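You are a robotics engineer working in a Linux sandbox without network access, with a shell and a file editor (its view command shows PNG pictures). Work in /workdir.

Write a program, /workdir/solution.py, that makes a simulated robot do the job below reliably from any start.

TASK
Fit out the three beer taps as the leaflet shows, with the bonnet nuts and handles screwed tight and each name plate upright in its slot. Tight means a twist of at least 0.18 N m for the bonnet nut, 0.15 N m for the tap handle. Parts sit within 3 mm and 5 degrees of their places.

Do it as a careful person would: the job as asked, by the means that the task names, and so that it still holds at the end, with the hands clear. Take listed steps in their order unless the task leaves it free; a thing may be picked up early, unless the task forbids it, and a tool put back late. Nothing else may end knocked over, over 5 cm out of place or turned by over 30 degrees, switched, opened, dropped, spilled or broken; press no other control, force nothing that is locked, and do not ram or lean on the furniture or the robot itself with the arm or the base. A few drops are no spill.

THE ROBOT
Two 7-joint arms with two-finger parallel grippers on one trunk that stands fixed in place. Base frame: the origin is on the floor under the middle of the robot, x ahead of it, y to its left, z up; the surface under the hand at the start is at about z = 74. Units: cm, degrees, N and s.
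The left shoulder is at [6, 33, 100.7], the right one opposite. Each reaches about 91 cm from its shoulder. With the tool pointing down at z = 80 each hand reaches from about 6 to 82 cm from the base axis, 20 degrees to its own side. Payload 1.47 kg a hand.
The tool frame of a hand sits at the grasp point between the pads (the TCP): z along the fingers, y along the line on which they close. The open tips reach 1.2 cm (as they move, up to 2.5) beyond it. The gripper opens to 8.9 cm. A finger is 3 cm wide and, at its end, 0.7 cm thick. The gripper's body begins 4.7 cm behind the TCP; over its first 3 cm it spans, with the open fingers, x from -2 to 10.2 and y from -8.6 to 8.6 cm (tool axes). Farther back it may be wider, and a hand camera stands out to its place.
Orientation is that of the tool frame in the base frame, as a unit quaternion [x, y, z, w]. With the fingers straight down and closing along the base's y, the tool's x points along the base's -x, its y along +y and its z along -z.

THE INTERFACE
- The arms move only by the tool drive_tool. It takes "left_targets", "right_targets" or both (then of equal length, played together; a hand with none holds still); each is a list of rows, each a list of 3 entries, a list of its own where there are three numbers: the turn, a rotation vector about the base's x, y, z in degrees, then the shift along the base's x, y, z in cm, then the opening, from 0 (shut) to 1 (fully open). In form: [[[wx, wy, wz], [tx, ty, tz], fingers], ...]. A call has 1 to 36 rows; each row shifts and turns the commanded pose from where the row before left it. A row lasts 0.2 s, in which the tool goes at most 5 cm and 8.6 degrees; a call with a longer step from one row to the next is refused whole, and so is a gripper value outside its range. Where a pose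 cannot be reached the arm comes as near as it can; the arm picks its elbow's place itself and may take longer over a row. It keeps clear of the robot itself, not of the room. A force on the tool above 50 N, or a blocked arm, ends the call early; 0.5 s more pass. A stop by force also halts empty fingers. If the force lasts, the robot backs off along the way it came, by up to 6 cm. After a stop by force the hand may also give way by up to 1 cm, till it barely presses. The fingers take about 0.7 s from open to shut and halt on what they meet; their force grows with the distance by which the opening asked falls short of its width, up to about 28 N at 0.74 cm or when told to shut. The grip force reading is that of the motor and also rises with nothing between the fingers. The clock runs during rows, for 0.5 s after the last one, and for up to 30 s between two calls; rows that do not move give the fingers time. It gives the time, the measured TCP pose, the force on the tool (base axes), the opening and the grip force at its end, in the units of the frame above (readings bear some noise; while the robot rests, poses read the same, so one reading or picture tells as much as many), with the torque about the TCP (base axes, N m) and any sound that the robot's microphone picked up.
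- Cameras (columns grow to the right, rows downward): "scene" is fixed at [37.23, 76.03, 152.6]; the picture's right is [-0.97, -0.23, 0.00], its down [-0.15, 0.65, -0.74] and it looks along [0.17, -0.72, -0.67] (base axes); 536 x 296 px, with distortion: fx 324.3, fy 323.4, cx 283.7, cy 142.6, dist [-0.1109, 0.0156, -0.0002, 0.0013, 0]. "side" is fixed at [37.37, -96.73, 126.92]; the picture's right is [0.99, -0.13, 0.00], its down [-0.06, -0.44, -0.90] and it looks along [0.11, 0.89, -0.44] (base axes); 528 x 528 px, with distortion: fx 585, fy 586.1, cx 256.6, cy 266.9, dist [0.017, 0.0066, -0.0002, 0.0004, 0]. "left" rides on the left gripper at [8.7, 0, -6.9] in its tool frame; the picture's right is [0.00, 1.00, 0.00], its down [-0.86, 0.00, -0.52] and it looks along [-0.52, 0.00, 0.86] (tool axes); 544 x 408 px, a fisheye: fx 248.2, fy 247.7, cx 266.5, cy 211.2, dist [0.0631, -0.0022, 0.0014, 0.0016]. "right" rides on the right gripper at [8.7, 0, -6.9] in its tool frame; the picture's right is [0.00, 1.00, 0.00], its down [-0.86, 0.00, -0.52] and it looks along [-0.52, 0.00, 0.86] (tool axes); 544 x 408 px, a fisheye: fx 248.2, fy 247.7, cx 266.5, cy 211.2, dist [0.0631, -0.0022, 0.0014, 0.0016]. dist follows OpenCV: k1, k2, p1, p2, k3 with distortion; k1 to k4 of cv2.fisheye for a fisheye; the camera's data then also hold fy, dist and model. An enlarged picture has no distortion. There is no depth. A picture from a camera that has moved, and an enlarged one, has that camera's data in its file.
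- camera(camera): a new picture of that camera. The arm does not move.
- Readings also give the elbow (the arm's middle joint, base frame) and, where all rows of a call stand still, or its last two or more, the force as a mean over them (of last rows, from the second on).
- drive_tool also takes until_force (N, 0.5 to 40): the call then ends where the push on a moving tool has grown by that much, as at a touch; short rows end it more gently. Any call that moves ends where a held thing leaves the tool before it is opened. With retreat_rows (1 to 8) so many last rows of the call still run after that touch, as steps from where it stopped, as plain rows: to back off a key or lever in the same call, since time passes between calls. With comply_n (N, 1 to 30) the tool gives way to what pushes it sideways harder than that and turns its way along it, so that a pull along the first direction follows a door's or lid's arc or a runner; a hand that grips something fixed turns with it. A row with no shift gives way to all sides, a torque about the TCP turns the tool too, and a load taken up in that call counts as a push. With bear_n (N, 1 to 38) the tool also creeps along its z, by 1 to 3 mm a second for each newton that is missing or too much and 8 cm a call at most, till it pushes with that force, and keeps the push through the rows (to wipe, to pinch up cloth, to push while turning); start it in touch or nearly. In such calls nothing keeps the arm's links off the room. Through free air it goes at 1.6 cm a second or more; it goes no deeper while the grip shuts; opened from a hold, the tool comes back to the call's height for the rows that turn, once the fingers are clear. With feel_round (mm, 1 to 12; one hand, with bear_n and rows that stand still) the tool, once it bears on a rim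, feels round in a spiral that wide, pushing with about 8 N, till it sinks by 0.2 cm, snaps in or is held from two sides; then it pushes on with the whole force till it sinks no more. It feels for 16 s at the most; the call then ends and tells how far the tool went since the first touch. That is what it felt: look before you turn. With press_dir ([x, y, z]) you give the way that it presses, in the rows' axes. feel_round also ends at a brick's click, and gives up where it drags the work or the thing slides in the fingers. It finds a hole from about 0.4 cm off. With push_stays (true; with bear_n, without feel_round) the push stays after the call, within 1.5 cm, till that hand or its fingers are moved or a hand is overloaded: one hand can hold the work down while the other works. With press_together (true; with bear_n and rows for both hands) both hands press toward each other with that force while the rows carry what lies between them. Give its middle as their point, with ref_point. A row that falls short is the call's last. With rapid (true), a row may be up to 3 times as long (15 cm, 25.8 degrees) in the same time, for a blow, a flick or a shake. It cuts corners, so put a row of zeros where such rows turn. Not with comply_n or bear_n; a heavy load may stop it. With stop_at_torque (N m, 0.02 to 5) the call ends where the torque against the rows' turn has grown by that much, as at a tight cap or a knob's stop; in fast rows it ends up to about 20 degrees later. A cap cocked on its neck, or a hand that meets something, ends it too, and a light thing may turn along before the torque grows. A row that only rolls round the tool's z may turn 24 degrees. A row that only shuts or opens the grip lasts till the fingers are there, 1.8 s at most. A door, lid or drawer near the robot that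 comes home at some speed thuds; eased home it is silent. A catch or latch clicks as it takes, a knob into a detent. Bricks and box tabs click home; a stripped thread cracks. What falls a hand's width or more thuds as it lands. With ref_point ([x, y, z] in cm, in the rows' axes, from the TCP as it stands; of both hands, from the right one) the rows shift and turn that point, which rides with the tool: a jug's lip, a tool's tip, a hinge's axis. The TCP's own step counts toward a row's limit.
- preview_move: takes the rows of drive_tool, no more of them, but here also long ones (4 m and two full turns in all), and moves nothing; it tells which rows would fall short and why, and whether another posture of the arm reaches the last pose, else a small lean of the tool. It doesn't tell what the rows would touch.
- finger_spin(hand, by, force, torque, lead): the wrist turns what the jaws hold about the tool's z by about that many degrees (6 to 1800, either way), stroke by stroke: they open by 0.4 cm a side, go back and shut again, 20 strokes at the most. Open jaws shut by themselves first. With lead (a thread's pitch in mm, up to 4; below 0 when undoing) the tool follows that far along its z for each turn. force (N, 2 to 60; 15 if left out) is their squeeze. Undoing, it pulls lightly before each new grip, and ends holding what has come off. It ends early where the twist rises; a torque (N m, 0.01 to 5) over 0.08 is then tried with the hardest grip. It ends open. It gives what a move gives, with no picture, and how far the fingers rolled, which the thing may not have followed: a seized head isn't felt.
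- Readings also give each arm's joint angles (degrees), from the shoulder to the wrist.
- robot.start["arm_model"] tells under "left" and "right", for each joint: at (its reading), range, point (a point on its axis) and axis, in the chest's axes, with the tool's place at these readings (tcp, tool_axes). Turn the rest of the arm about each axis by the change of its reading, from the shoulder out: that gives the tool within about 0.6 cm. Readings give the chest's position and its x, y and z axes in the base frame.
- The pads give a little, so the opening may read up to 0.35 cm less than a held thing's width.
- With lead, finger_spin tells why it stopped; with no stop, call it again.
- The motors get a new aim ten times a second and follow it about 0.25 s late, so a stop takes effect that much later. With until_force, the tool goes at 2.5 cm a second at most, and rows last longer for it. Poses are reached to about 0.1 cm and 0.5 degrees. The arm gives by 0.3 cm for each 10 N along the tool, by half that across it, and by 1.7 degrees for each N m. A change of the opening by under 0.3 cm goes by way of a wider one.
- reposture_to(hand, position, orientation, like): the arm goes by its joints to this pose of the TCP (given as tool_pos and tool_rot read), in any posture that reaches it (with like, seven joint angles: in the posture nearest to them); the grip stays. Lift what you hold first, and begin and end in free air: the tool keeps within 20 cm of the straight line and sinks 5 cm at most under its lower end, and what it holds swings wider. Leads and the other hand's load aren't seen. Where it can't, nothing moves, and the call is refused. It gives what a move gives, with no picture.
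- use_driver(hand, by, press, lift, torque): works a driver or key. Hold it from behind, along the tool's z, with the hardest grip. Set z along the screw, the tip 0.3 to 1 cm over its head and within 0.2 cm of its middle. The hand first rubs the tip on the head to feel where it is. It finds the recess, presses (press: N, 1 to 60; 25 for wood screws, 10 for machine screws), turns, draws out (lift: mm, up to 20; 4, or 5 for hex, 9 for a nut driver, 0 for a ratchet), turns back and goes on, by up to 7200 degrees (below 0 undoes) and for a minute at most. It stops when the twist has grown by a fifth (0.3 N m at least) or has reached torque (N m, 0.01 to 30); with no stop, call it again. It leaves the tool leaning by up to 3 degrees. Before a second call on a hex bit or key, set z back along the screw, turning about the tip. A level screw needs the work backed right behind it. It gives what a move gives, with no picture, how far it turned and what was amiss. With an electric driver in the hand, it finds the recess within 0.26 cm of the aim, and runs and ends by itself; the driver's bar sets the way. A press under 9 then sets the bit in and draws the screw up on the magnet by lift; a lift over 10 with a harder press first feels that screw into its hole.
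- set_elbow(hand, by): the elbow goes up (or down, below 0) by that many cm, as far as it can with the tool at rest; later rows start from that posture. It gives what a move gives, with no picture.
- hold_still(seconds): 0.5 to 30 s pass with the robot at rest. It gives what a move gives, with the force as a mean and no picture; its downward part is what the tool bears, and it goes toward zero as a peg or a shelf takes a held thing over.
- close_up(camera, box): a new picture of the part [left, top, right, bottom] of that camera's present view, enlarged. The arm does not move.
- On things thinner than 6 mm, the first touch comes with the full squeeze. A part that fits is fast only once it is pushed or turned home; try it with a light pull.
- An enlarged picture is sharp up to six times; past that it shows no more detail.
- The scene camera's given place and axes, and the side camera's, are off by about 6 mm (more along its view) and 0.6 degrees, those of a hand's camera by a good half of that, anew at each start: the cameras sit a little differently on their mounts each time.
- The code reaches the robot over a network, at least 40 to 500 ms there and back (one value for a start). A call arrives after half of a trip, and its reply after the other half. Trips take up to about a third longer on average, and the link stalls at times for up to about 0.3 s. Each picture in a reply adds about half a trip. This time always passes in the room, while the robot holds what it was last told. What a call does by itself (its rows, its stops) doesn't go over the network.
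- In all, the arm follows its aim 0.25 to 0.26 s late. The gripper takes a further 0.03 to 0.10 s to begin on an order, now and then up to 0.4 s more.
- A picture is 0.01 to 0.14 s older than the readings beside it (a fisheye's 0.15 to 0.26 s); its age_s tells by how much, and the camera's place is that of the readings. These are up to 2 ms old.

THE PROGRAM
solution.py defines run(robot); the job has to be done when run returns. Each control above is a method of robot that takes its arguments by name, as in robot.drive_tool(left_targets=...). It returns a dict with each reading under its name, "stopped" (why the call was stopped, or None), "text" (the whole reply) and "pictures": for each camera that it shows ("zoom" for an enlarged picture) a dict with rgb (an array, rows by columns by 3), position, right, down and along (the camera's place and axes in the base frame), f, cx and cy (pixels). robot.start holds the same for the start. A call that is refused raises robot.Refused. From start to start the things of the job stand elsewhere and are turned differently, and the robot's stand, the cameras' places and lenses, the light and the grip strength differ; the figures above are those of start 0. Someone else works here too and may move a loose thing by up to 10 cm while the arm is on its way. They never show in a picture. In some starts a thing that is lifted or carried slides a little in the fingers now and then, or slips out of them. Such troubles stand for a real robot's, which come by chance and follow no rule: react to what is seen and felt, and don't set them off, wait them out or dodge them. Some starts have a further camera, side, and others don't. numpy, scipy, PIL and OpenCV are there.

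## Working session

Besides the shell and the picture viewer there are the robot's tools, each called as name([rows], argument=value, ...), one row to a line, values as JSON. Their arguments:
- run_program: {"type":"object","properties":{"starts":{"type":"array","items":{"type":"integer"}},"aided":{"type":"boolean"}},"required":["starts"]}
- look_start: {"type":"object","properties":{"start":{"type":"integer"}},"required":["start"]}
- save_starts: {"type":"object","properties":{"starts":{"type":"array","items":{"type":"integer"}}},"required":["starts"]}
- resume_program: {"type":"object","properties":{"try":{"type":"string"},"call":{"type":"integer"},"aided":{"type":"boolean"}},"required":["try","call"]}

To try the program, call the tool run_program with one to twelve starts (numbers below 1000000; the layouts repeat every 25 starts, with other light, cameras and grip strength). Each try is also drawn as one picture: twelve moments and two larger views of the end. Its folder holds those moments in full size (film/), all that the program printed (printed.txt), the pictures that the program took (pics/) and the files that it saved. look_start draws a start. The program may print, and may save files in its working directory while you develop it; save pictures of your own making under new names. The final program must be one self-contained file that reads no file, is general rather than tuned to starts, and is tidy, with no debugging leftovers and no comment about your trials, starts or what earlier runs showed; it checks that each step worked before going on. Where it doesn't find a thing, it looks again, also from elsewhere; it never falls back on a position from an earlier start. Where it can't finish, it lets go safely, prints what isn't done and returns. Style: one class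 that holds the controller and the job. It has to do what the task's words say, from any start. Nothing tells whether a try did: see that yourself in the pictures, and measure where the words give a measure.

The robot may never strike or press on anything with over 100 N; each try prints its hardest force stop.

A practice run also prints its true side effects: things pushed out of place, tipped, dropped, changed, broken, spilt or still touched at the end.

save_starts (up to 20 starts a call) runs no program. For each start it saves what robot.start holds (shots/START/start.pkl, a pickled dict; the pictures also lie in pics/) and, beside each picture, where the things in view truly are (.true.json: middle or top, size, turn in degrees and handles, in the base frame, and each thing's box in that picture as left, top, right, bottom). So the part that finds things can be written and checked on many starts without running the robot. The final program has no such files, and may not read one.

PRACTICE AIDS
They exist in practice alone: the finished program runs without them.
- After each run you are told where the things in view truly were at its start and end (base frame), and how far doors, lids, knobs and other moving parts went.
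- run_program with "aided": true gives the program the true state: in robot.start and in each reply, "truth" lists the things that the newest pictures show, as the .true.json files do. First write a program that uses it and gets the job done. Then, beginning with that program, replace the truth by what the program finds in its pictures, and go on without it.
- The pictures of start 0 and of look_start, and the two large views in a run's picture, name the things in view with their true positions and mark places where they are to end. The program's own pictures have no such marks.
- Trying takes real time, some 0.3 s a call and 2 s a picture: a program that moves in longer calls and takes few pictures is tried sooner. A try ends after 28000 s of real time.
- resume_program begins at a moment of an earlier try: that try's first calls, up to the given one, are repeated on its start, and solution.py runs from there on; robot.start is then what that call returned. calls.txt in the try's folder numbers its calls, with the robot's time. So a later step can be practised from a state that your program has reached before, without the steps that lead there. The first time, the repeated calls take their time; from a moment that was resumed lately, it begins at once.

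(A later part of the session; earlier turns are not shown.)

run_program(starts=[0,1,2,3,4,5,6,7,8,9,10,11], aided=true)

```text
start 0: the program ran to its end; ended at 86 s after 39 calls; force stops 0; side effects: none; picture: runs/018_start0/film.png
truly, at the start (base frame, cm): slotted oak rail middle [43.5, 1.9, 74.8], turned -89.0 degrees; ball washer middle [53.8, -11.1, 74.4], turned -88.0 degrees; lever collar middle [52.8, 6.4, 74.5], turned -14.0 degrees; name plate middle [67.0, -36.0, 77.6], turned -90.0 degrees; ball washer middle [50.5, 1.0, 74.4], turned -127.0 degrees; lever collar middle [65.6, 23.2, 74.5], turned -19.0 degrees; name plate middle [57.0, -26.0, 77.6], turned -90.0 degrees; ball washer middle [55.6, 20.5, 74.4], turned 121.0 degrees; lever collar middle [35.4, 13.1, 74.5], turned -86.0 degrees; name plate middle [62.0, -31.0, 77.6], turned -90.0 degrees; bonnet nut middle [36.6, 3.0, 75.0], turned 18.0 degrees; tap handle middle [65.6, 37.0, 79.6], turned 131.0 degrees; bonnet nut middle [48.7, -20.5, 75.0], turned 22.0 degrees; tap handle middle [67.8, 31.1, 79.6], turned -98.0 degrees; bonnet nut middle [62.5, -48.8, 75.0], turned 9.0 degrees; tap handle middle [49.9, 29.8, 78.7], turned 33.0 degrees
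truly, at the end (base frame, cm): slotted oak rail middle [43.5, 1.9, 74.8], turned -89.0 degrees; ball washer middle [53.8, -11.1, 74.4], turned -88.0 degrees; lever collar middle [52.8, 6.4, 74.5], turned -14.0 degrees; name plate middle [67.0, -36.0, 77.6], turned -90.0 degrees; ball washer middle [50.5, 1.0, 74.4], turned -127.0 degrees; lever collar middle [65.6, 23.2, 74.5], turned -19.0 degrees; name plate middle [57.0, -26.0, 77.6], turned -90.0 degrees; ball washer middle [55.6, 20.5, 74.4], turned 121.0 degrees; lever collar middle [35.4, 13.1, 74.5], turned -86.0 degrees; name plate middle [62.0, -31.0, 77.6], turned -90.0 degrees; bonnet nut middle [36.6, 3.0, 75.0], turned 18.0 degrees; tap handle middle [65.6, 37.0, 79.6], turned 131.0 degrees; bonnet nut middle [48.7, -20.5, 75.0], turned 22.0 degrees; tap handle middle [67.8, 31.1, 79.6], turned -98.0 degrees; bonnet nut middle [62.5, -48.8, 75.0], turned 9.0 degrees; tap handle middle [49.9, 29.8, 78.7], turned 33.0 degrees
20:00:31 20:02:29 85.6

start 1: the program ran to its end; ended at 73 s after 36 calls; force stops 0; side effects: none; picture: runs/018_start1/film.png
truly, at the start (base frame, cm): slotted oak rail middle [39.8, -22.3, 74.8], turned -98.0 degrees; ball washer middle [42.7, 1.6, 74.4], turned -61.0 degrees; lever collar middle [38.6, 7.4, 74.5], turned 121.0 degrees; name plate middle [67.0, -51.0, 77.6], turned -90.0 degrees; ball washer middle [50.9, -16.1, 74.4], turned 178.0 degrees; lever collar middle [43.3, 24.2, 74.5], turned -64.0 degrees; name plate middle [57.0, -41.0, 77.6], turned -90.0 degrees; ball washer middle [51.8, -4.3, 74.4], turned 39.0 degrees; lever collar middle [47.5, 14.5, 74.5], turned 105.0 degrees; name plate middle [62.0, -46.0, 77.6],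 turned -90.0 degrees; bonnet nut middle [49.6, -51.8, 75.0], turned 57.0 degrees; tap handle middle [48.3, 20.1, 78.7], turned -180.0 degrees; bonnet nut middle [42.7, -55.8, 75.0], turned -6.0 degrees; tap handle middle [38.0, 13.8, 78.7], turned -30.0 degrees; bonnet nut middle [62.7, -62.2, 75.0], turned 159.0 degrees; tap handle middle [68.8, 7.5, 75.3], turned 139.0 degrees
truly, at the end (base frame, cm): slotted oak rail middle [39.8, -22.3, 74.8], turned -98.0 degrees; ball washer middle [42.7, 1.6, 74.4], turned -61.0 degrees; lever collar middle [38.6, 7.4, 74.5], turned 121.0 degrees; name plate middle [67.0, -51.0, 77.6], turned -90.0 degrees; ball washer middle [50.9, -16.1, 74.4], turned 178.0 degrees; lever collar middle [43.3, 24.2, 74.5], turned -64.0 degrees; name plate middle [57.0, -41.0, 77.6], turned -90.0 degrees; ball washer middle [51.8, -4.3, 74.4], turned 39.0 degrees; lever collar middle [47.5, 14.5, 74.5], turned 105.0 degrees; name plate middle [62.0, -46.0, 77.6], turned -90.0 degrees; bonnet nut middle [49.6, -51.8, 75.0], turned 57.0 degrees; tap handle middle [48.3, 20.1, 78.7], turned -180.0 degrees; bonnet nut middle [42.7, -55.8, 75.0], turned -6.0 degrees; tap handle middle [38.0, 13.8, 78.7], turned -30.0 degrees; bonnet nut middle [62.7, -62.2, 75.0], turned 159.0 degrees; tap handle middle [68.8, 7.5, 75.3], turned 139.0 degrees
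ra False []
20:02:04 20:03:40 72.8

start 2: the program ran to its end; ended at 88 s after 39 calls; force stops 0; side effects: none; picture: runs/018_start2/film.png
truly, at the start (base frame, cm): slotted oak rail middle [38.1, 12.7, 74.8], turned -86.0 degrees; ball washer middle [53.5, 16.7, 74.4], turned -32.0 degrees; lever collar middle [45.6, 23.8, 74.5], turned 59.0 degrees; name plate middle [62.0, -26.0, 77.6], turned -90.0 degrees; ball washer middle [45.9, 45.6, 74.4], turned 69.0 degrees; lever collar middle [31.4, 9.1, 74.5], turned -89.0 degrees; name plate middle [52.0, -16.0, 77.6], turned -90.0 degrees; ball washer middle [49.5, 33.9, 74.4], turned -179.0 degrees; lever collar middle [59.6, 53.2, 74.5], turned -30.0 degrees; name plate middle [57.0, -21.0, 77.6], turned -90.0 degrees; bonnet nut middle [61.8, -37.4, 75.0], turned -154.0 degrees; tap handle middle [41.4, 36.4, 78.7], turned -78.0 degrees; bonnet nut middle [40.9, -20.9, 75.0], turned -94.0 degrees; tap handle middle [43.5, 50.5, 78.7], turned -1.0 degrees; bonnet nut middle [77.3, -14.5, 75.0], turned 175.0 degrees; tap handle middle [30.6, 35.6, 78.7], turned -108.0 degrees
truly, at the end (base frame, cm): slotted oak rail middle [38.1, 12.7, 74.8], turned -86.0 degrees; ball washer middle [53.5, 16.7, 74.4], turned -32.0 degrees; lever collar middle [45.6, 23.8, 74.5], turned 59.0 degrees; name plate middle [62.0, -26.0, 77.6], turned -90.0 degrees; ball washer middle [45.9, 45.6, 74.4], turned 69.0 degrees; lever collar middle [31.4, 9.1, 74.5], turned -89.0 degrees; name plate middle [52.0, -16.0, 77.6], turned -90.0 degrees; ball washer middle [49.5, 33.9, 74.4], turned -179.0 degrees; lever collar middle [59.6, 53.2, 74.5], turned -30.0 degrees; name plate middle [57.0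, -21.0, 77.6], turned -90.0 degrees; bonnet nut middle [61.8, -37.4, 75.0], turned -154.0 degrees; tap handle middle [41.4, 36.4, 78.7], turned -78.0 degrees; bonnet nut middle [40.9, -20.9, 75.0], turned -94.0 degrees; tap handle middle [43.5, 50.5, 78.7], turned -1.0 degrees; bonnet nut middle [77.3, -14.5, 75.0], turned 175.0 degrees; tap handle middle [30.6, 35.6, 78.7], turned -108.0 degrees
20:02:01 20:03:49 88.2

start 3: the program ran to its end; ended at 85 s after 38 calls; force stops 0; side effects: none; picture: runs/018_start3/film.png
truly, at the start (base frame, cm): slotted oak rail middle [44.7, 2.6, 74.8], turned 85.0 degrees; ball washer middle [35.6, 18.0, 74.4], turned -17.0 degrees; name plate middle [67.0, -31.0, 77.6], turned -90.0 degrees; ball washer middle [55.1, 36.5, 74.4], turned -61.0 degrees; lever collar middle [52.1, -0.3, 74.5], turned 110.0 degrees; name plate middle [57.0, -21.0, 77.6], turned -90.0 degrees; ball washer middle [45.2, 41.0, 74.4], turned 89.0 degrees; lever collar middle [52.3, 19.1, 74.5], turned 180.0 degrees; name plate middle [62.0, -26.0, 77.6], turned -90.0 degrees; bonnet nut middle [49.0, -18.4, 75.0], turned 41.0 degrees; tap handle middle [48.0, 25.7, 78.7], turned -3.0 degrees; bonnet nut middle [57.9, -36.4, 75.0], turned -33.0 degrees; tap handle middle [41.6, 29.6, 78.7], turned 64.0 degrees; bonnet nut middle [36.4, -9.7, 75.0], turned -34.0 degrees; tap handle middle [47.9, 34.5, 78.7], turned -164.0 degrees
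truly, at the end (base frame, cm): slotted oak rail middle [44.7, 2.6, 74.8], turned 85.0 degrees; ball washer middle [35.6, 18.0, 74.4], turned -17.0 degrees; name plate middle [67.0, -31.0, 77.6], turned -90.0 degrees; ball washer middle [55.1, 36.5, 74.4], turned -61.0 degrees; lever collar middle [52.1, -0.3, 74.5], turned 110.0 degrees; name plate middle [57.0, -21.0, 77.6], turned -90.0 degrees; ball washer middle [45.2, 41.0, 74.4], turned 89.0 degrees; lever collar middle [52.3, 19.1, 74.5], turned 180.0 degrees; name plate middle [62.0, -26.0, 77.6], turned -90.0 degrees; bonnet nut middle [49.0, -18.4, 75.0], turned 41.0 degrees; tap handle middle [48.0, 25.7, 78.7], turned -3.0 degrees; bonnet nut middle [57.9, -36.4, 75.0], turned -33.0 degrees; tap handle middle [41.6, 29.6, 78.7], turned 64.0 degrees; bonnet nut middle [36.4, -9.7, 75.0], turned -34.0 degrees; tap handle middle [47.9, 34.5, 78.7], turned -164.0 degrees
20:01:09 20:03:06 85.3

start 4: the program ran to its end; ended at 89 s after 39 calls; force stops 0; side effects: none; picture: runs/018_start4/film.png
truly, at the start (base frame, cm): slotted oak rail middle [47.0, 4.8, 74.8], turned -88.0 degrees; ball washer middle [46.4, 30.1, 74.4], turned -121.0 degrees; lever collar middle [38.6, -13.6, 74.5], turned 90.0 degrees; name plate middle [67.0, -36.0, 77.6], turned -90.0 degrees; ball washer middle [45.8, 33.9, 74.4], turned 93.0 degrees; lever collar middle [46.1, 43.6, 74.5], turned 170.0 degrees; name plate middle [57.0, -26.0, 77.6], turned -90.0 degrees; ball washer middle [59.1, 17.6, 74.4], turned 134.0 degrees; lever collar middle [35.6, 17.1, 74.5], turned 81.0 degrees; name plate middle [62.0, -31.0, 77.6], turned -90.0 degrees; bonnet nut middle [50.4, -40.4, 75.0],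 turned -161.0 degrees; tap handle middle [67.4, 46.0, 78.7], turned 85.0 degrees; bonnet nut middle [78.1, -1.2, 75.0], turned 10.0 degrees; tap handle middle [50.9, 36.9, 78.7], turned 51.0 degrees; bonnet nut middle [51.3, -20.0, 75.0], turned -173.0 degrees; tap handle middle [56.2, 30.6, 79.6], turned -143.0 degrees
truly, at the end (base frame, cm): slotted oak rail middle [47.0, 4.8, 74.8], turned -88.0 degrees; ball washer middle [46.4, 30.1, 74.4], turned -121.0 degrees; lever collar middle [38.6, -13.6, 74.5], turned 90.0 degrees; name plate middle [67.0, -36.0, 77.6], turned -90.0 degrees; ball washer middle [45.8, 33.9, 74.4], turned 93.0 degrees; lever collar middle [46.1, 43.6, 74.5], turned 170.0 degrees; name plate middle [57.0, -26.0, 77.6], turned -90.0 degrees; ball washer middle [59.1, 17.6, 74.4], turned 134.0 degrees; lever collar middle [35.6, 17.1, 74.5], turned 81.0 degrees; name plate middle [62.0, -31.0, 77.6], turned -90.0 degrees; bonnet nut middle [50.4, -40.4, 75.0], turned -161.0 degrees; tap handle middle [67.4, 46.0, 78.7], turned 85.0 degrees; bonnet nut middle [78.1, -1.2, 75.0], turned 10.0 degrees; tap handle middle [50.9, 36.9, 78.7], turned 51.0 degrees; bonnet nut middle [51.3, -20.0, 75.0], turned -173.0 degrees; tap handle middle [56.2, 30.6, 79.6], turned -143.0 degrees
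20:00:31 20:02:30 89.1

start 5: the program ran to its end; ended at 78 s after 39 calls; force stops 0; side effects: none; picture: runs/018_start5/film.png
truly, at the start (base frame, cm): slotted oak rail middle [40.0, -0.7, 74.8], turned -87.0 degrees; ball washer middle [58.6, -5.0, 74.4], turned 140.0 degrees; lever collar middle [67.6, 49.6, 74.5], turned 32.0 degrees; name plate middle [67.0, -36.0, 77.6], turned -90.0 degrees; ball washer middle [60.9, 4.4, 74.4], turned 57.0 degrees; lever collar middle [70.1, 41.0, 74.5], turned 102.0 degrees; name plate middle [57.0, -26.0, 77.6], turned -90.0 degrees; ball washer middle [47.6, 24.4, 74.4], turned -15.0 degrees; lever collar middle [38.6, 29.0, 74.5], turned 39.0 degrees; name plate middle [62.0, -31.0, 77.6], turned -90.0 degrees; bonnet nut middle [48.5, -20.6, 75.0], turned 15.0 degrees; tap handle middle [44.7, 33.5, 78.7], turned -123.0 degrees; bonnet nut middle [43.9, -29.6, 75.0], turned 0.0 degrees; tap handle middle [69.0, 10.9, 78.7], turned -150.0 degrees; bonnet nut middle [83.9, -31.5, 75.0], turned -145.0 degrees; tap handle middle [48.8, 14.4, 78.7], turned 103.0 degrees
truly, at the end (base frame, cm): slotted oak rail middle [40.0, -0.7, 74.8], turned -87.0 degrees; ball washer middle [58.6, -5.0, 74.4], turned 140.0 degrees; lever collar middle [67.6, 49.6, 74.5], turned 32.0 degrees; name plate middle [67.0, -36.0, 77.6], turned -90.0 degrees; ball washer middle [60.9, 4.4, 74.4], turned 57.0 degrees; lever collar middle [70.1, 41.0, 74.5], turned 102.0 degrees; name plate middle [57.0, -26.0, 77.6], turned -90.0 degrees; ball washer middle [47.6, 24.4, 74.4], turned -15.0 degrees; lever collar middle [38.6, 29.0, 74.5], turned 39.0 degrees; name plate middle [62.0, -31.0, 77.6],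 turned -90.0 degrees; bonnet nut middle [48.5, -20.6, 75.0], turned 15.0 degrees; tap handle middle [44.7, 33.5, 78.7], turned -123.0 degrees; bonnet nut middle [43.9, -29.6, 75.0], turned 0.0 degrees; tap handle middle [69.0, 10.9, 78.7], turned -150.0 degrees; bonnet nut middle [83.9, -31.5, 75.0], turned -145.0 degrees; tap handle middle [48.8, 14.4, 78.7], turned 103.0 degrees
20:00:28 20:02:14 78.1

start 6: the program ran to its end; ended at 83 s after 39 calls; force stops 0; side effects: none; picture: runs/018_start6/film.png
truly, at the start (base frame, cm): slotted oak rail middle [35.8, 5.4, 74.8], turned 83.0 degrees; ball washer middle [46.8, 38.6, 74.4], turned -99.0 degrees; lever collar middle [44.4, 44.6, 74.5], turned -45.0 degrees; name plate middle [62.0, -36.0, 77.6], turned -90.0 degrees; ball washer middle [56.0, 23.4, 74.4], turned 76.0 degrees; lever collar middle [39.2, 33.8, 74.5], turned 36.0 degrees; name plate middle [52.0, -26.0, 77.6], turned -90.0 degrees; ball washer middle [42.6, 28.7, 74.4], turned 40.0 degrees; lever collar middle [47.9, 51.1, 74.5], turned -46.0 degrees; name plate middle [57.0, -31.0, 77.6], turned -90.0 degrees; bonnet nut middle [71.4, -19.8, 75.0], turned 110.0 degrees; tap handle middle [31.3, 29.3, 78.7], turned 71.0 degrees; bonnet nut middle [47.8, -18.9, 75.0], turned 10.0 degrees; tap handle middle [35.9, 36.8, 78.7], turned 10.0 degrees; bonnet nut middle [79.4, -23.4, 75.0], turned -151.0 degrees; tap handle middle [57.8, 40.6, 79.6], turned 28.0 degrees
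truly, at the end (base frame, cm): slotted oak rail middle [35.8, 5.4, 74.8], turned 83.0 degrees; ball washer middle [46.8, 38.6, 74.4], turned -99.0 degrees; lever collar middle [44.4, 44.6, 74.5], turned -45.0 degrees; name plate middle [62.0, -36.0, 77.6], turned -90.0 degrees; ball washer middle [56.0, 23.4, 74.4], turned 76.0 degrees; lever collar middle [39.2, 33.8, 74.5], turned 36.0 degrees; name plate middle [52.0, -26.0, 77.6], turned -90.0 degrees; ball washer middle [42.6, 28.7, 74.4], turned 40.0 degrees; lever collar middle [47.9, 51.1, 74.5], turned -46.0 degrees; name plate middle [57.0, -31.0, 77.6], turned -90.0 degrees; bonnet nut middle [71.4, -19.8, 75.0], turned 110.0 degrees; tap handle middle [31.3, 29.3, 78.7], turned 71.0 degrees; bonnet nut middle [47.8, -18.9, 75.0], turned 10.0 degrees; tap handle middle [35.9, 36.8, 78.7], turned 10.0 degrees; bonnet nut middle [79.4, -23.4, 75.0], turned -151.0 degrees; tap handle middle [57.8, 40.6, 79.6], turned 28.0 degrees
20:01:08 20:03:00 82.9

start 7: the program ran to its end; ended at 81 s after 39 calls; force stops 0; side effects: none; picture: runs/018_start7/film.png
truly, at the start (base frame, cm): slotted oak rail middle [33.5, 8.4, 74.8], turned -90.0 degrees; ball washer middle [25.9, -5.2, 74.4], turned 163.0 degrees; lever collar middle [37.6, 35.1, 74.5], turned -132.0 degrees; name plate middle [57.0, -36.0, 77.6], turned -90.0 degrees; ball washer middle [33.9, 41.6, 74.4], turned -47.0 degrees; lever collar middle [54.4, 23.3, 74.5], turned -124.0 degrees; name plate middle [47.0, -26.0, 77.6], turned -90.0 degrees; ball washer middle [36.7, 29.4, 74.4], turned -58.0 degrees; lever collar middle [39.5, 9.2, 74.5], turned -142.0 degrees; name plate middle [52.0, -31.0, 77.6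], turned -90.0 degrees; bonnet nut middle [33.3, -14.1, 75.0], turned 160.0 degrees; tap handle middle [52.2, 45.8, 75.2], turned 175.0 degrees; bonnet nut middle [25.0, 7.8, 75.0], turned -134.0 degrees; tap handle middle [45.7, 7.6, 78.7], turned -116.0 degrees; bonnet nut middle [52.6, -41.4, 75.0], turned 18.0 degrees; tap handle middle [26.4, 18.4, 78.7], turned -152.0 degrees
truly, at the end (base frame, cm): slotted oak rail middle [33.5, 8.4, 74.8], turned -90.0 degrees; ball washer middle [25.9, -5.2, 74.4], turned 163.0 degrees; lever collar middle [37.6, 35.1, 74.5], turned -132.0 degrees; name plate middle [57.0, -36.0, 77.6], turned -90.0 degrees; ball washer middle [33.9, 41.6, 74.4], turned -47.0 degrees; lever collar middle [54.4, 23.3, 74.5], turned -124.0 degrees; name plate middle [47.0, -26.0, 77.6], turned -90.0 degrees; ball washer middle [36.7, 29.4, 74.4], turned -58.0 degrees; lever collar middle [39.5, 9.2, 74.5], turned -142.0 degrees; name plate middle [52.0, -31.0, 77.6], turned -90.0 degrees; bonnet nut middle [33.3, -14.1, 75.0], turned 160.0 degrees; tap handle middle [52.2, 45.8, 75.2], turned 175.0 degrees; bonnet nut middle [25.0, 7.8, 75.0], turned -134.0 degrees; tap handle middle [45.7, 7.6, 78.7], turned -116.0 degrees; bonnet nut middle [52.6, -41.4, 75.0], turned 18.0 degrees; tap handle middle [26.4, 18.4, 78.7], turned -152.0 degrees
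20:01:59 20:03:44 81.1

start 8: the program ran to its end; ended at 81 s after 39 calls; force stops 0; side effects: none; picture: runs/018_start8/film.png
truly, at the start (base frame, cm): slotted oak rail middle [39.3, 9.7, 74.8], turned -96.0 degrees; ball washer middle [39.7, 44.9, 74.4], turned 147.0 degrees; lever collar middle [30.4, 5.3, 74.5], turned 140.0 degrees; name plate middle [62.0, -26.0, 77.6], turned -90.0 degrees; ball washer middle [28.9, 16.2, 74.4], turned 104.0 degrees; lever collar middle [47.4, 24.4, 74.5], turned 127.0 degrees; name plate middle [52.0, -16.0, 77.6], turned -90.0 degrees; ball washer middle [46.5, 28.6, 74.4], turned 127.0 degrees; lever collar middle [38.9, 32.7, 74.5], turned -91.0 degrees; name plate middle [57.0, -21.0, 77.6], turned -90.0 degrees; bonnet nut middle [55.6, -34.8, 75.0], turned 96.0 degrees; tap handle middle [55.1, 43.9, 79.6], turned 168.0 degrees; bonnet nut middle [45.9, -19.4, 75.0], turned -70.0 degrees; tap handle middle [31.1, 21.7, 78.7], turned 99.0 degrees; bonnet nut middle [81.5, -8.2, 75.0], turned -111.0 degrees; tap handle middle [47.2, 16.8, 78.7], turned -71.0 degrees
truly, at the end (base frame, cm): slotted oak rail middle [39.3, 9.7, 74.8], turned -96.0 degrees; ball washer middle [39.7, 44.9, 74.4], turned 147.0 degrees; lever collar middle [30.4, 5.3, 74.5], turned 140.0 degrees; name plate middle [62.0, -26.0, 77.6], turned -90.0 degrees; ball washer middle [28.9, 16.2, 74.4], turned 104.0 degrees; lever collar middle [47.4, 24.4, 74.5], turned 127.0 degrees; name plate middle [52.0, -16.0, 77.6], turned -90.0 degrees; ball washer middle [46.5, 28.6, 74.4], turned 127.0 degrees; lever collar middle [38.9, 32.7, 74.5], turned -91.0 degrees; name plate middle [57.0, -21.0, 77.6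], turned -90.0 degrees; bonnet nut middle [55.6, -34.8, 75.0], turned 96.0 degrees; tap handle middle [55.1, 43.9, 79.6], turned 168.0 degrees; bonnet nut middle [45.9, -19.4, 75.0], turned -70.0 degrees; tap handle middle [31.1, 21.7, 78.7], turned 99.0 degrees; bonnet nut middle [81.5, -8.2, 75.0], turned -111.0 degrees; tap handle middle [47.2, 16.8, 78.7], turned -71.0 degrees
r3 the right arm did not arrive []
rc the right arm did not arrive []
20:01:09 20:03:05 81.3

start 9: the program ran to its end; ended at 100 s after 39 calls; force stops 0; side effects: none; picture: runs/018_start9/film.png
truly, at the start (base frame, cm): slotted oak rail middle [34.5, 4.6, 74.8], turned 78.0 degrees; ball washer middle [29.9, 25.1, 74.4], turned -173.0 degrees; lever collar middle [48.3, 12.6, 74.5], turned 159.0 degrees; name plate middle [57.0, -31.0, 77.6], turned -90.0 degrees; ball washer middle [44.9, 34.6, 74.4], turned -124.0 degrees; lever collar middle [39.8, 41.3, 74.5], turned 136.0 degrees; name plate middle [47.0, -21.0, 77.6], turned -90.0 degrees; ball washer middle [36.2, 35.8, 74.4], turned 51.0 degrees; lever collar middle [24.3, 14.7, 74.5], turned -98.0 degrees; name plate middle [52.0, -26.0, 77.6], turned -90.0 degrees; bonnet nut middle [46.2, -11.3, 75.0], turned -102.0 degrees; tap handle middle [47.4, 24.2, 78.7], turned 41.0 degrees; bonnet nut middle [71.4, -7.9, 75.0], turned 89.0 degrees; tap handle middle [49.2, 2.7, 78.7], turned 151.0 degrees; bonnet nut middle [29.5, -17.1, 75.0], turned -172.0 degrees; tap handle middle [29.8, 36.1, 78.7], turned -157.0 degrees
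truly, at the end (base frame, cm): slotted oak rail middle [34.5, 4.6, 74.8], turned 78.0 degrees; ball washer middle [29.9, 25.1, 74.4], turned -173.0 degrees; lever collar middle [48.3, 12.6, 74.5], turned 159.0 degrees; name plate middle [57.0, -31.0, 77.6], turned -90.0 degrees; ball washer middle [44.9, 34.6, 74.4], turned -124.0 degrees; lever collar middle [39.8, 41.3, 74.5], turned 136.0 degrees; name plate middle [47.0, -21.0, 77.6], turned -90.0 degrees; ball washer middle [36.2, 35.8, 74.4], turned 51.0 degrees; lever collar middle [24.3, 14.7, 74.5], turned -98.0 degrees; name plate middle [52.0, -26.0, 77.6], turned -90.0 degrees; bonnet nut middle [46.2, -11.3, 75.0], turned -102.0 degrees; tap handle middle [47.4, 24.2, 78.7], turned 41.0 degrees; bonnet nut middle [71.4, -7.9, 75.0], turned 89.0 degrees; tap handle middle [49.2, 2.7, 78.7], turned 151.0 degrees; bonnet nut middle [29.5, -17.1, 75.0], turned -172.0 degrees; tap handle middle [29.8, 36.1, 78.7], turned -157.0 degrees
20:01:07 20:03:14 99.6

start 10: the program ran to its end; ended at 84 s after 39 calls; force stops 0; side effects: none; picture: runs/018_start10/film.png
truly, at the start (base frame, cm): slotted oak rail middle [68.0, 1.9, 74.8], turned 89.0 degrees; ball washer middle [61.6, -4.0, 74.4], turned -26.0 degrees; lever collar middle [45.5, 24.2, 74.5], turned 31.0 degrees; name plate middle [77.0, -41.0, 77.6], turned -90.0 degrees; ball washer middle [56.5, 18.2, 74.4], turned 132.0 degrees; lever collar middle [55.3, 12.0, 74.5], turned -13.0 degrees; name plate middle [67.0, -31.0, 77.6], turned -90.0 degrees; ball washer middle [62.6, 23.5, 74.4], turned -153.0 degrees; lever collar middle [73.8, 47.4, 74.5], turned -127.0 degrees; name plate middle [72.0, -36.0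, 77.6], turned -90.0 degrees; bonnet nut middle [57.2, -5.9, 75.0], turned -6.0 degrees; tap handle middle [67.9, 25.8, 76.1], turned 52.0 degrees; bonnet nut middle [53.6, -38.1, 75.0], turned 9.0 degrees; tap handle middle [77.4, 14.7, 78.7], turned -161.0 degrees; bonnet nut middle [64.0, -24.6, 75.0], turned 64.0 degrees; tap handle middle [79.4, 45.5, 75.2], turned 73.0 degrees
truly, at the end (base frame, cm): slotted oak rail middle [68.0, 1.9, 74.8], turned 89.0 degrees; ball washer middle [61.6, -4.0, 74.4], turned -26.0 degrees; lever collar middle [45.5, 24.2, 74.5], turned 31.0 degrees; name plate middle [77.0, -41.0, 77.6], turned -90.0 degrees; ball washer middle [56.5, 18.2, 74.4], turned 132.0 degrees; lever collar middle [55.3, 12.0, 74.5], turned -13.0 degrees; name plate middle [67.0, -31.0, 77.6], turned -90.0 degrees; ball washer middle [62.6, 23.5, 74.4], turned -153.0 degrees; lever collar middle [73.8, 47.4, 74.5], turned -127.0 degrees; name plate middle [72.0, -36.0, 77.6], turned -90.0 degrees; bonnet nut middle [57.2, -5.9, 75.0], turned -6.0 degrees; tap handle middle [67.9, 25.8, 76.1], turned 52.0 degrees; bonnet nut middle [53.6, -38.1, 75.0], turned 9.0 degrees; tap handle middle [77.4, 14.7, 78.7], turned -161.0 degrees; bonnet nut middle [64.0, -24.6, 75.0], turned 64.0 degrees; tap handle middle [79.4, 45.5, 75.2], turned 73.0 degrees
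20:02:03 20:03:47 84.3

start 11: the program ran to its end; ended at 85 s after 38 calls; force stops 0; side effects: none; picture: runs/018_start11/film.png
truly, at the start (base frame, cm): slotted oak rail middle [46.0, -10.2, 74.8], turned -88.0 degrees; ball washer middle [53.6, 36.6, 74.4], turned 146.0 degrees; lever collar middle [41.0, 36.7, 74.5], turned -135.0 degrees; name plate middle [67.0, -36.0, 77.6], turned -90.0 degrees; ball washer middle [54.2, 52.2, 74.4], turned 146.0 degrees; lever collar middle [39.5, 8.7, 74.5], turned -3.0 degrees; name plate middle [57.0, -26.0, 77.6], turned -90.0 degrees; ball washer middle [65.0, 48.5, 74.4], turned 178.0 degrees; lever collar middle [53.1, 21.6, 74.5], turned -75.0 degrees; name plate middle [62.0, -31.0, 77.6], turned -90.0 degrees; bonnet nut middle [38.4, -14.8, 75.0], turned 163.0 degrees; tap handle middle [54.4, 5.0, 78.7], turned 134.0 degrees; bonnet nut middle [43.1, -40.9, 75.0], turned -80.0 degrees; tap handle middle [37.3, 25.3, 78.7], turned 74.0 degrees; bonnet nut middle [58.3, -18.3, 75.0], turned 174.0 degrees; tap handle middle [40.3, 32.0, 78.7], turned 7.0 degrees
truly, at the end (base frame, cm): slotted oak rail middle [46.0, -10.2, 74.8], turned -88.0 degrees; ball washer middle [53.6, 36.6, 74.4], turned 146.0 degrees; lever collar middle [41.0, 36.7, 74.5], turned -135.0 degrees; name plate middle [67.0, -36.0, 77.6], turned -90.0 degrees; ball washer middle [54.2, 52.2, 74.4], turned 146.0 degrees; lever collar middle [39.5, 8.7, 74.5], turned -3.0 degrees; name plate middle [57.0, -26.0, 77.6], turned -90.0 degrees; ball washer middle [65.0, 48.5, 74.4], turned 178.0 degrees; lever collar middle [53.1, 21.6, 74.5], turned -75.0 degrees; name plate middle [62.0, -31.0,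 77.6], turned -90.0 degrees; bonnet nut middle [38.4, -14.8, 75.0], turned 163.0 degrees; tap handle middle [54.4, 5.0, 78.7], turned 134.0 degrees; bonnet nut middle [43.1, -40.9, 75.0], turned -80.0 degrees; tap handle middle [37.3, 25.3, 78.7], turned 74.0 degrees; bonnet nut middle [58.3, -18.3, 75.0], turned 174.0 degrees; tap handle middle [40.3, 32.0, 78.7], turned 7.0 degrees
20:00:28 20:02:17 84.9
```

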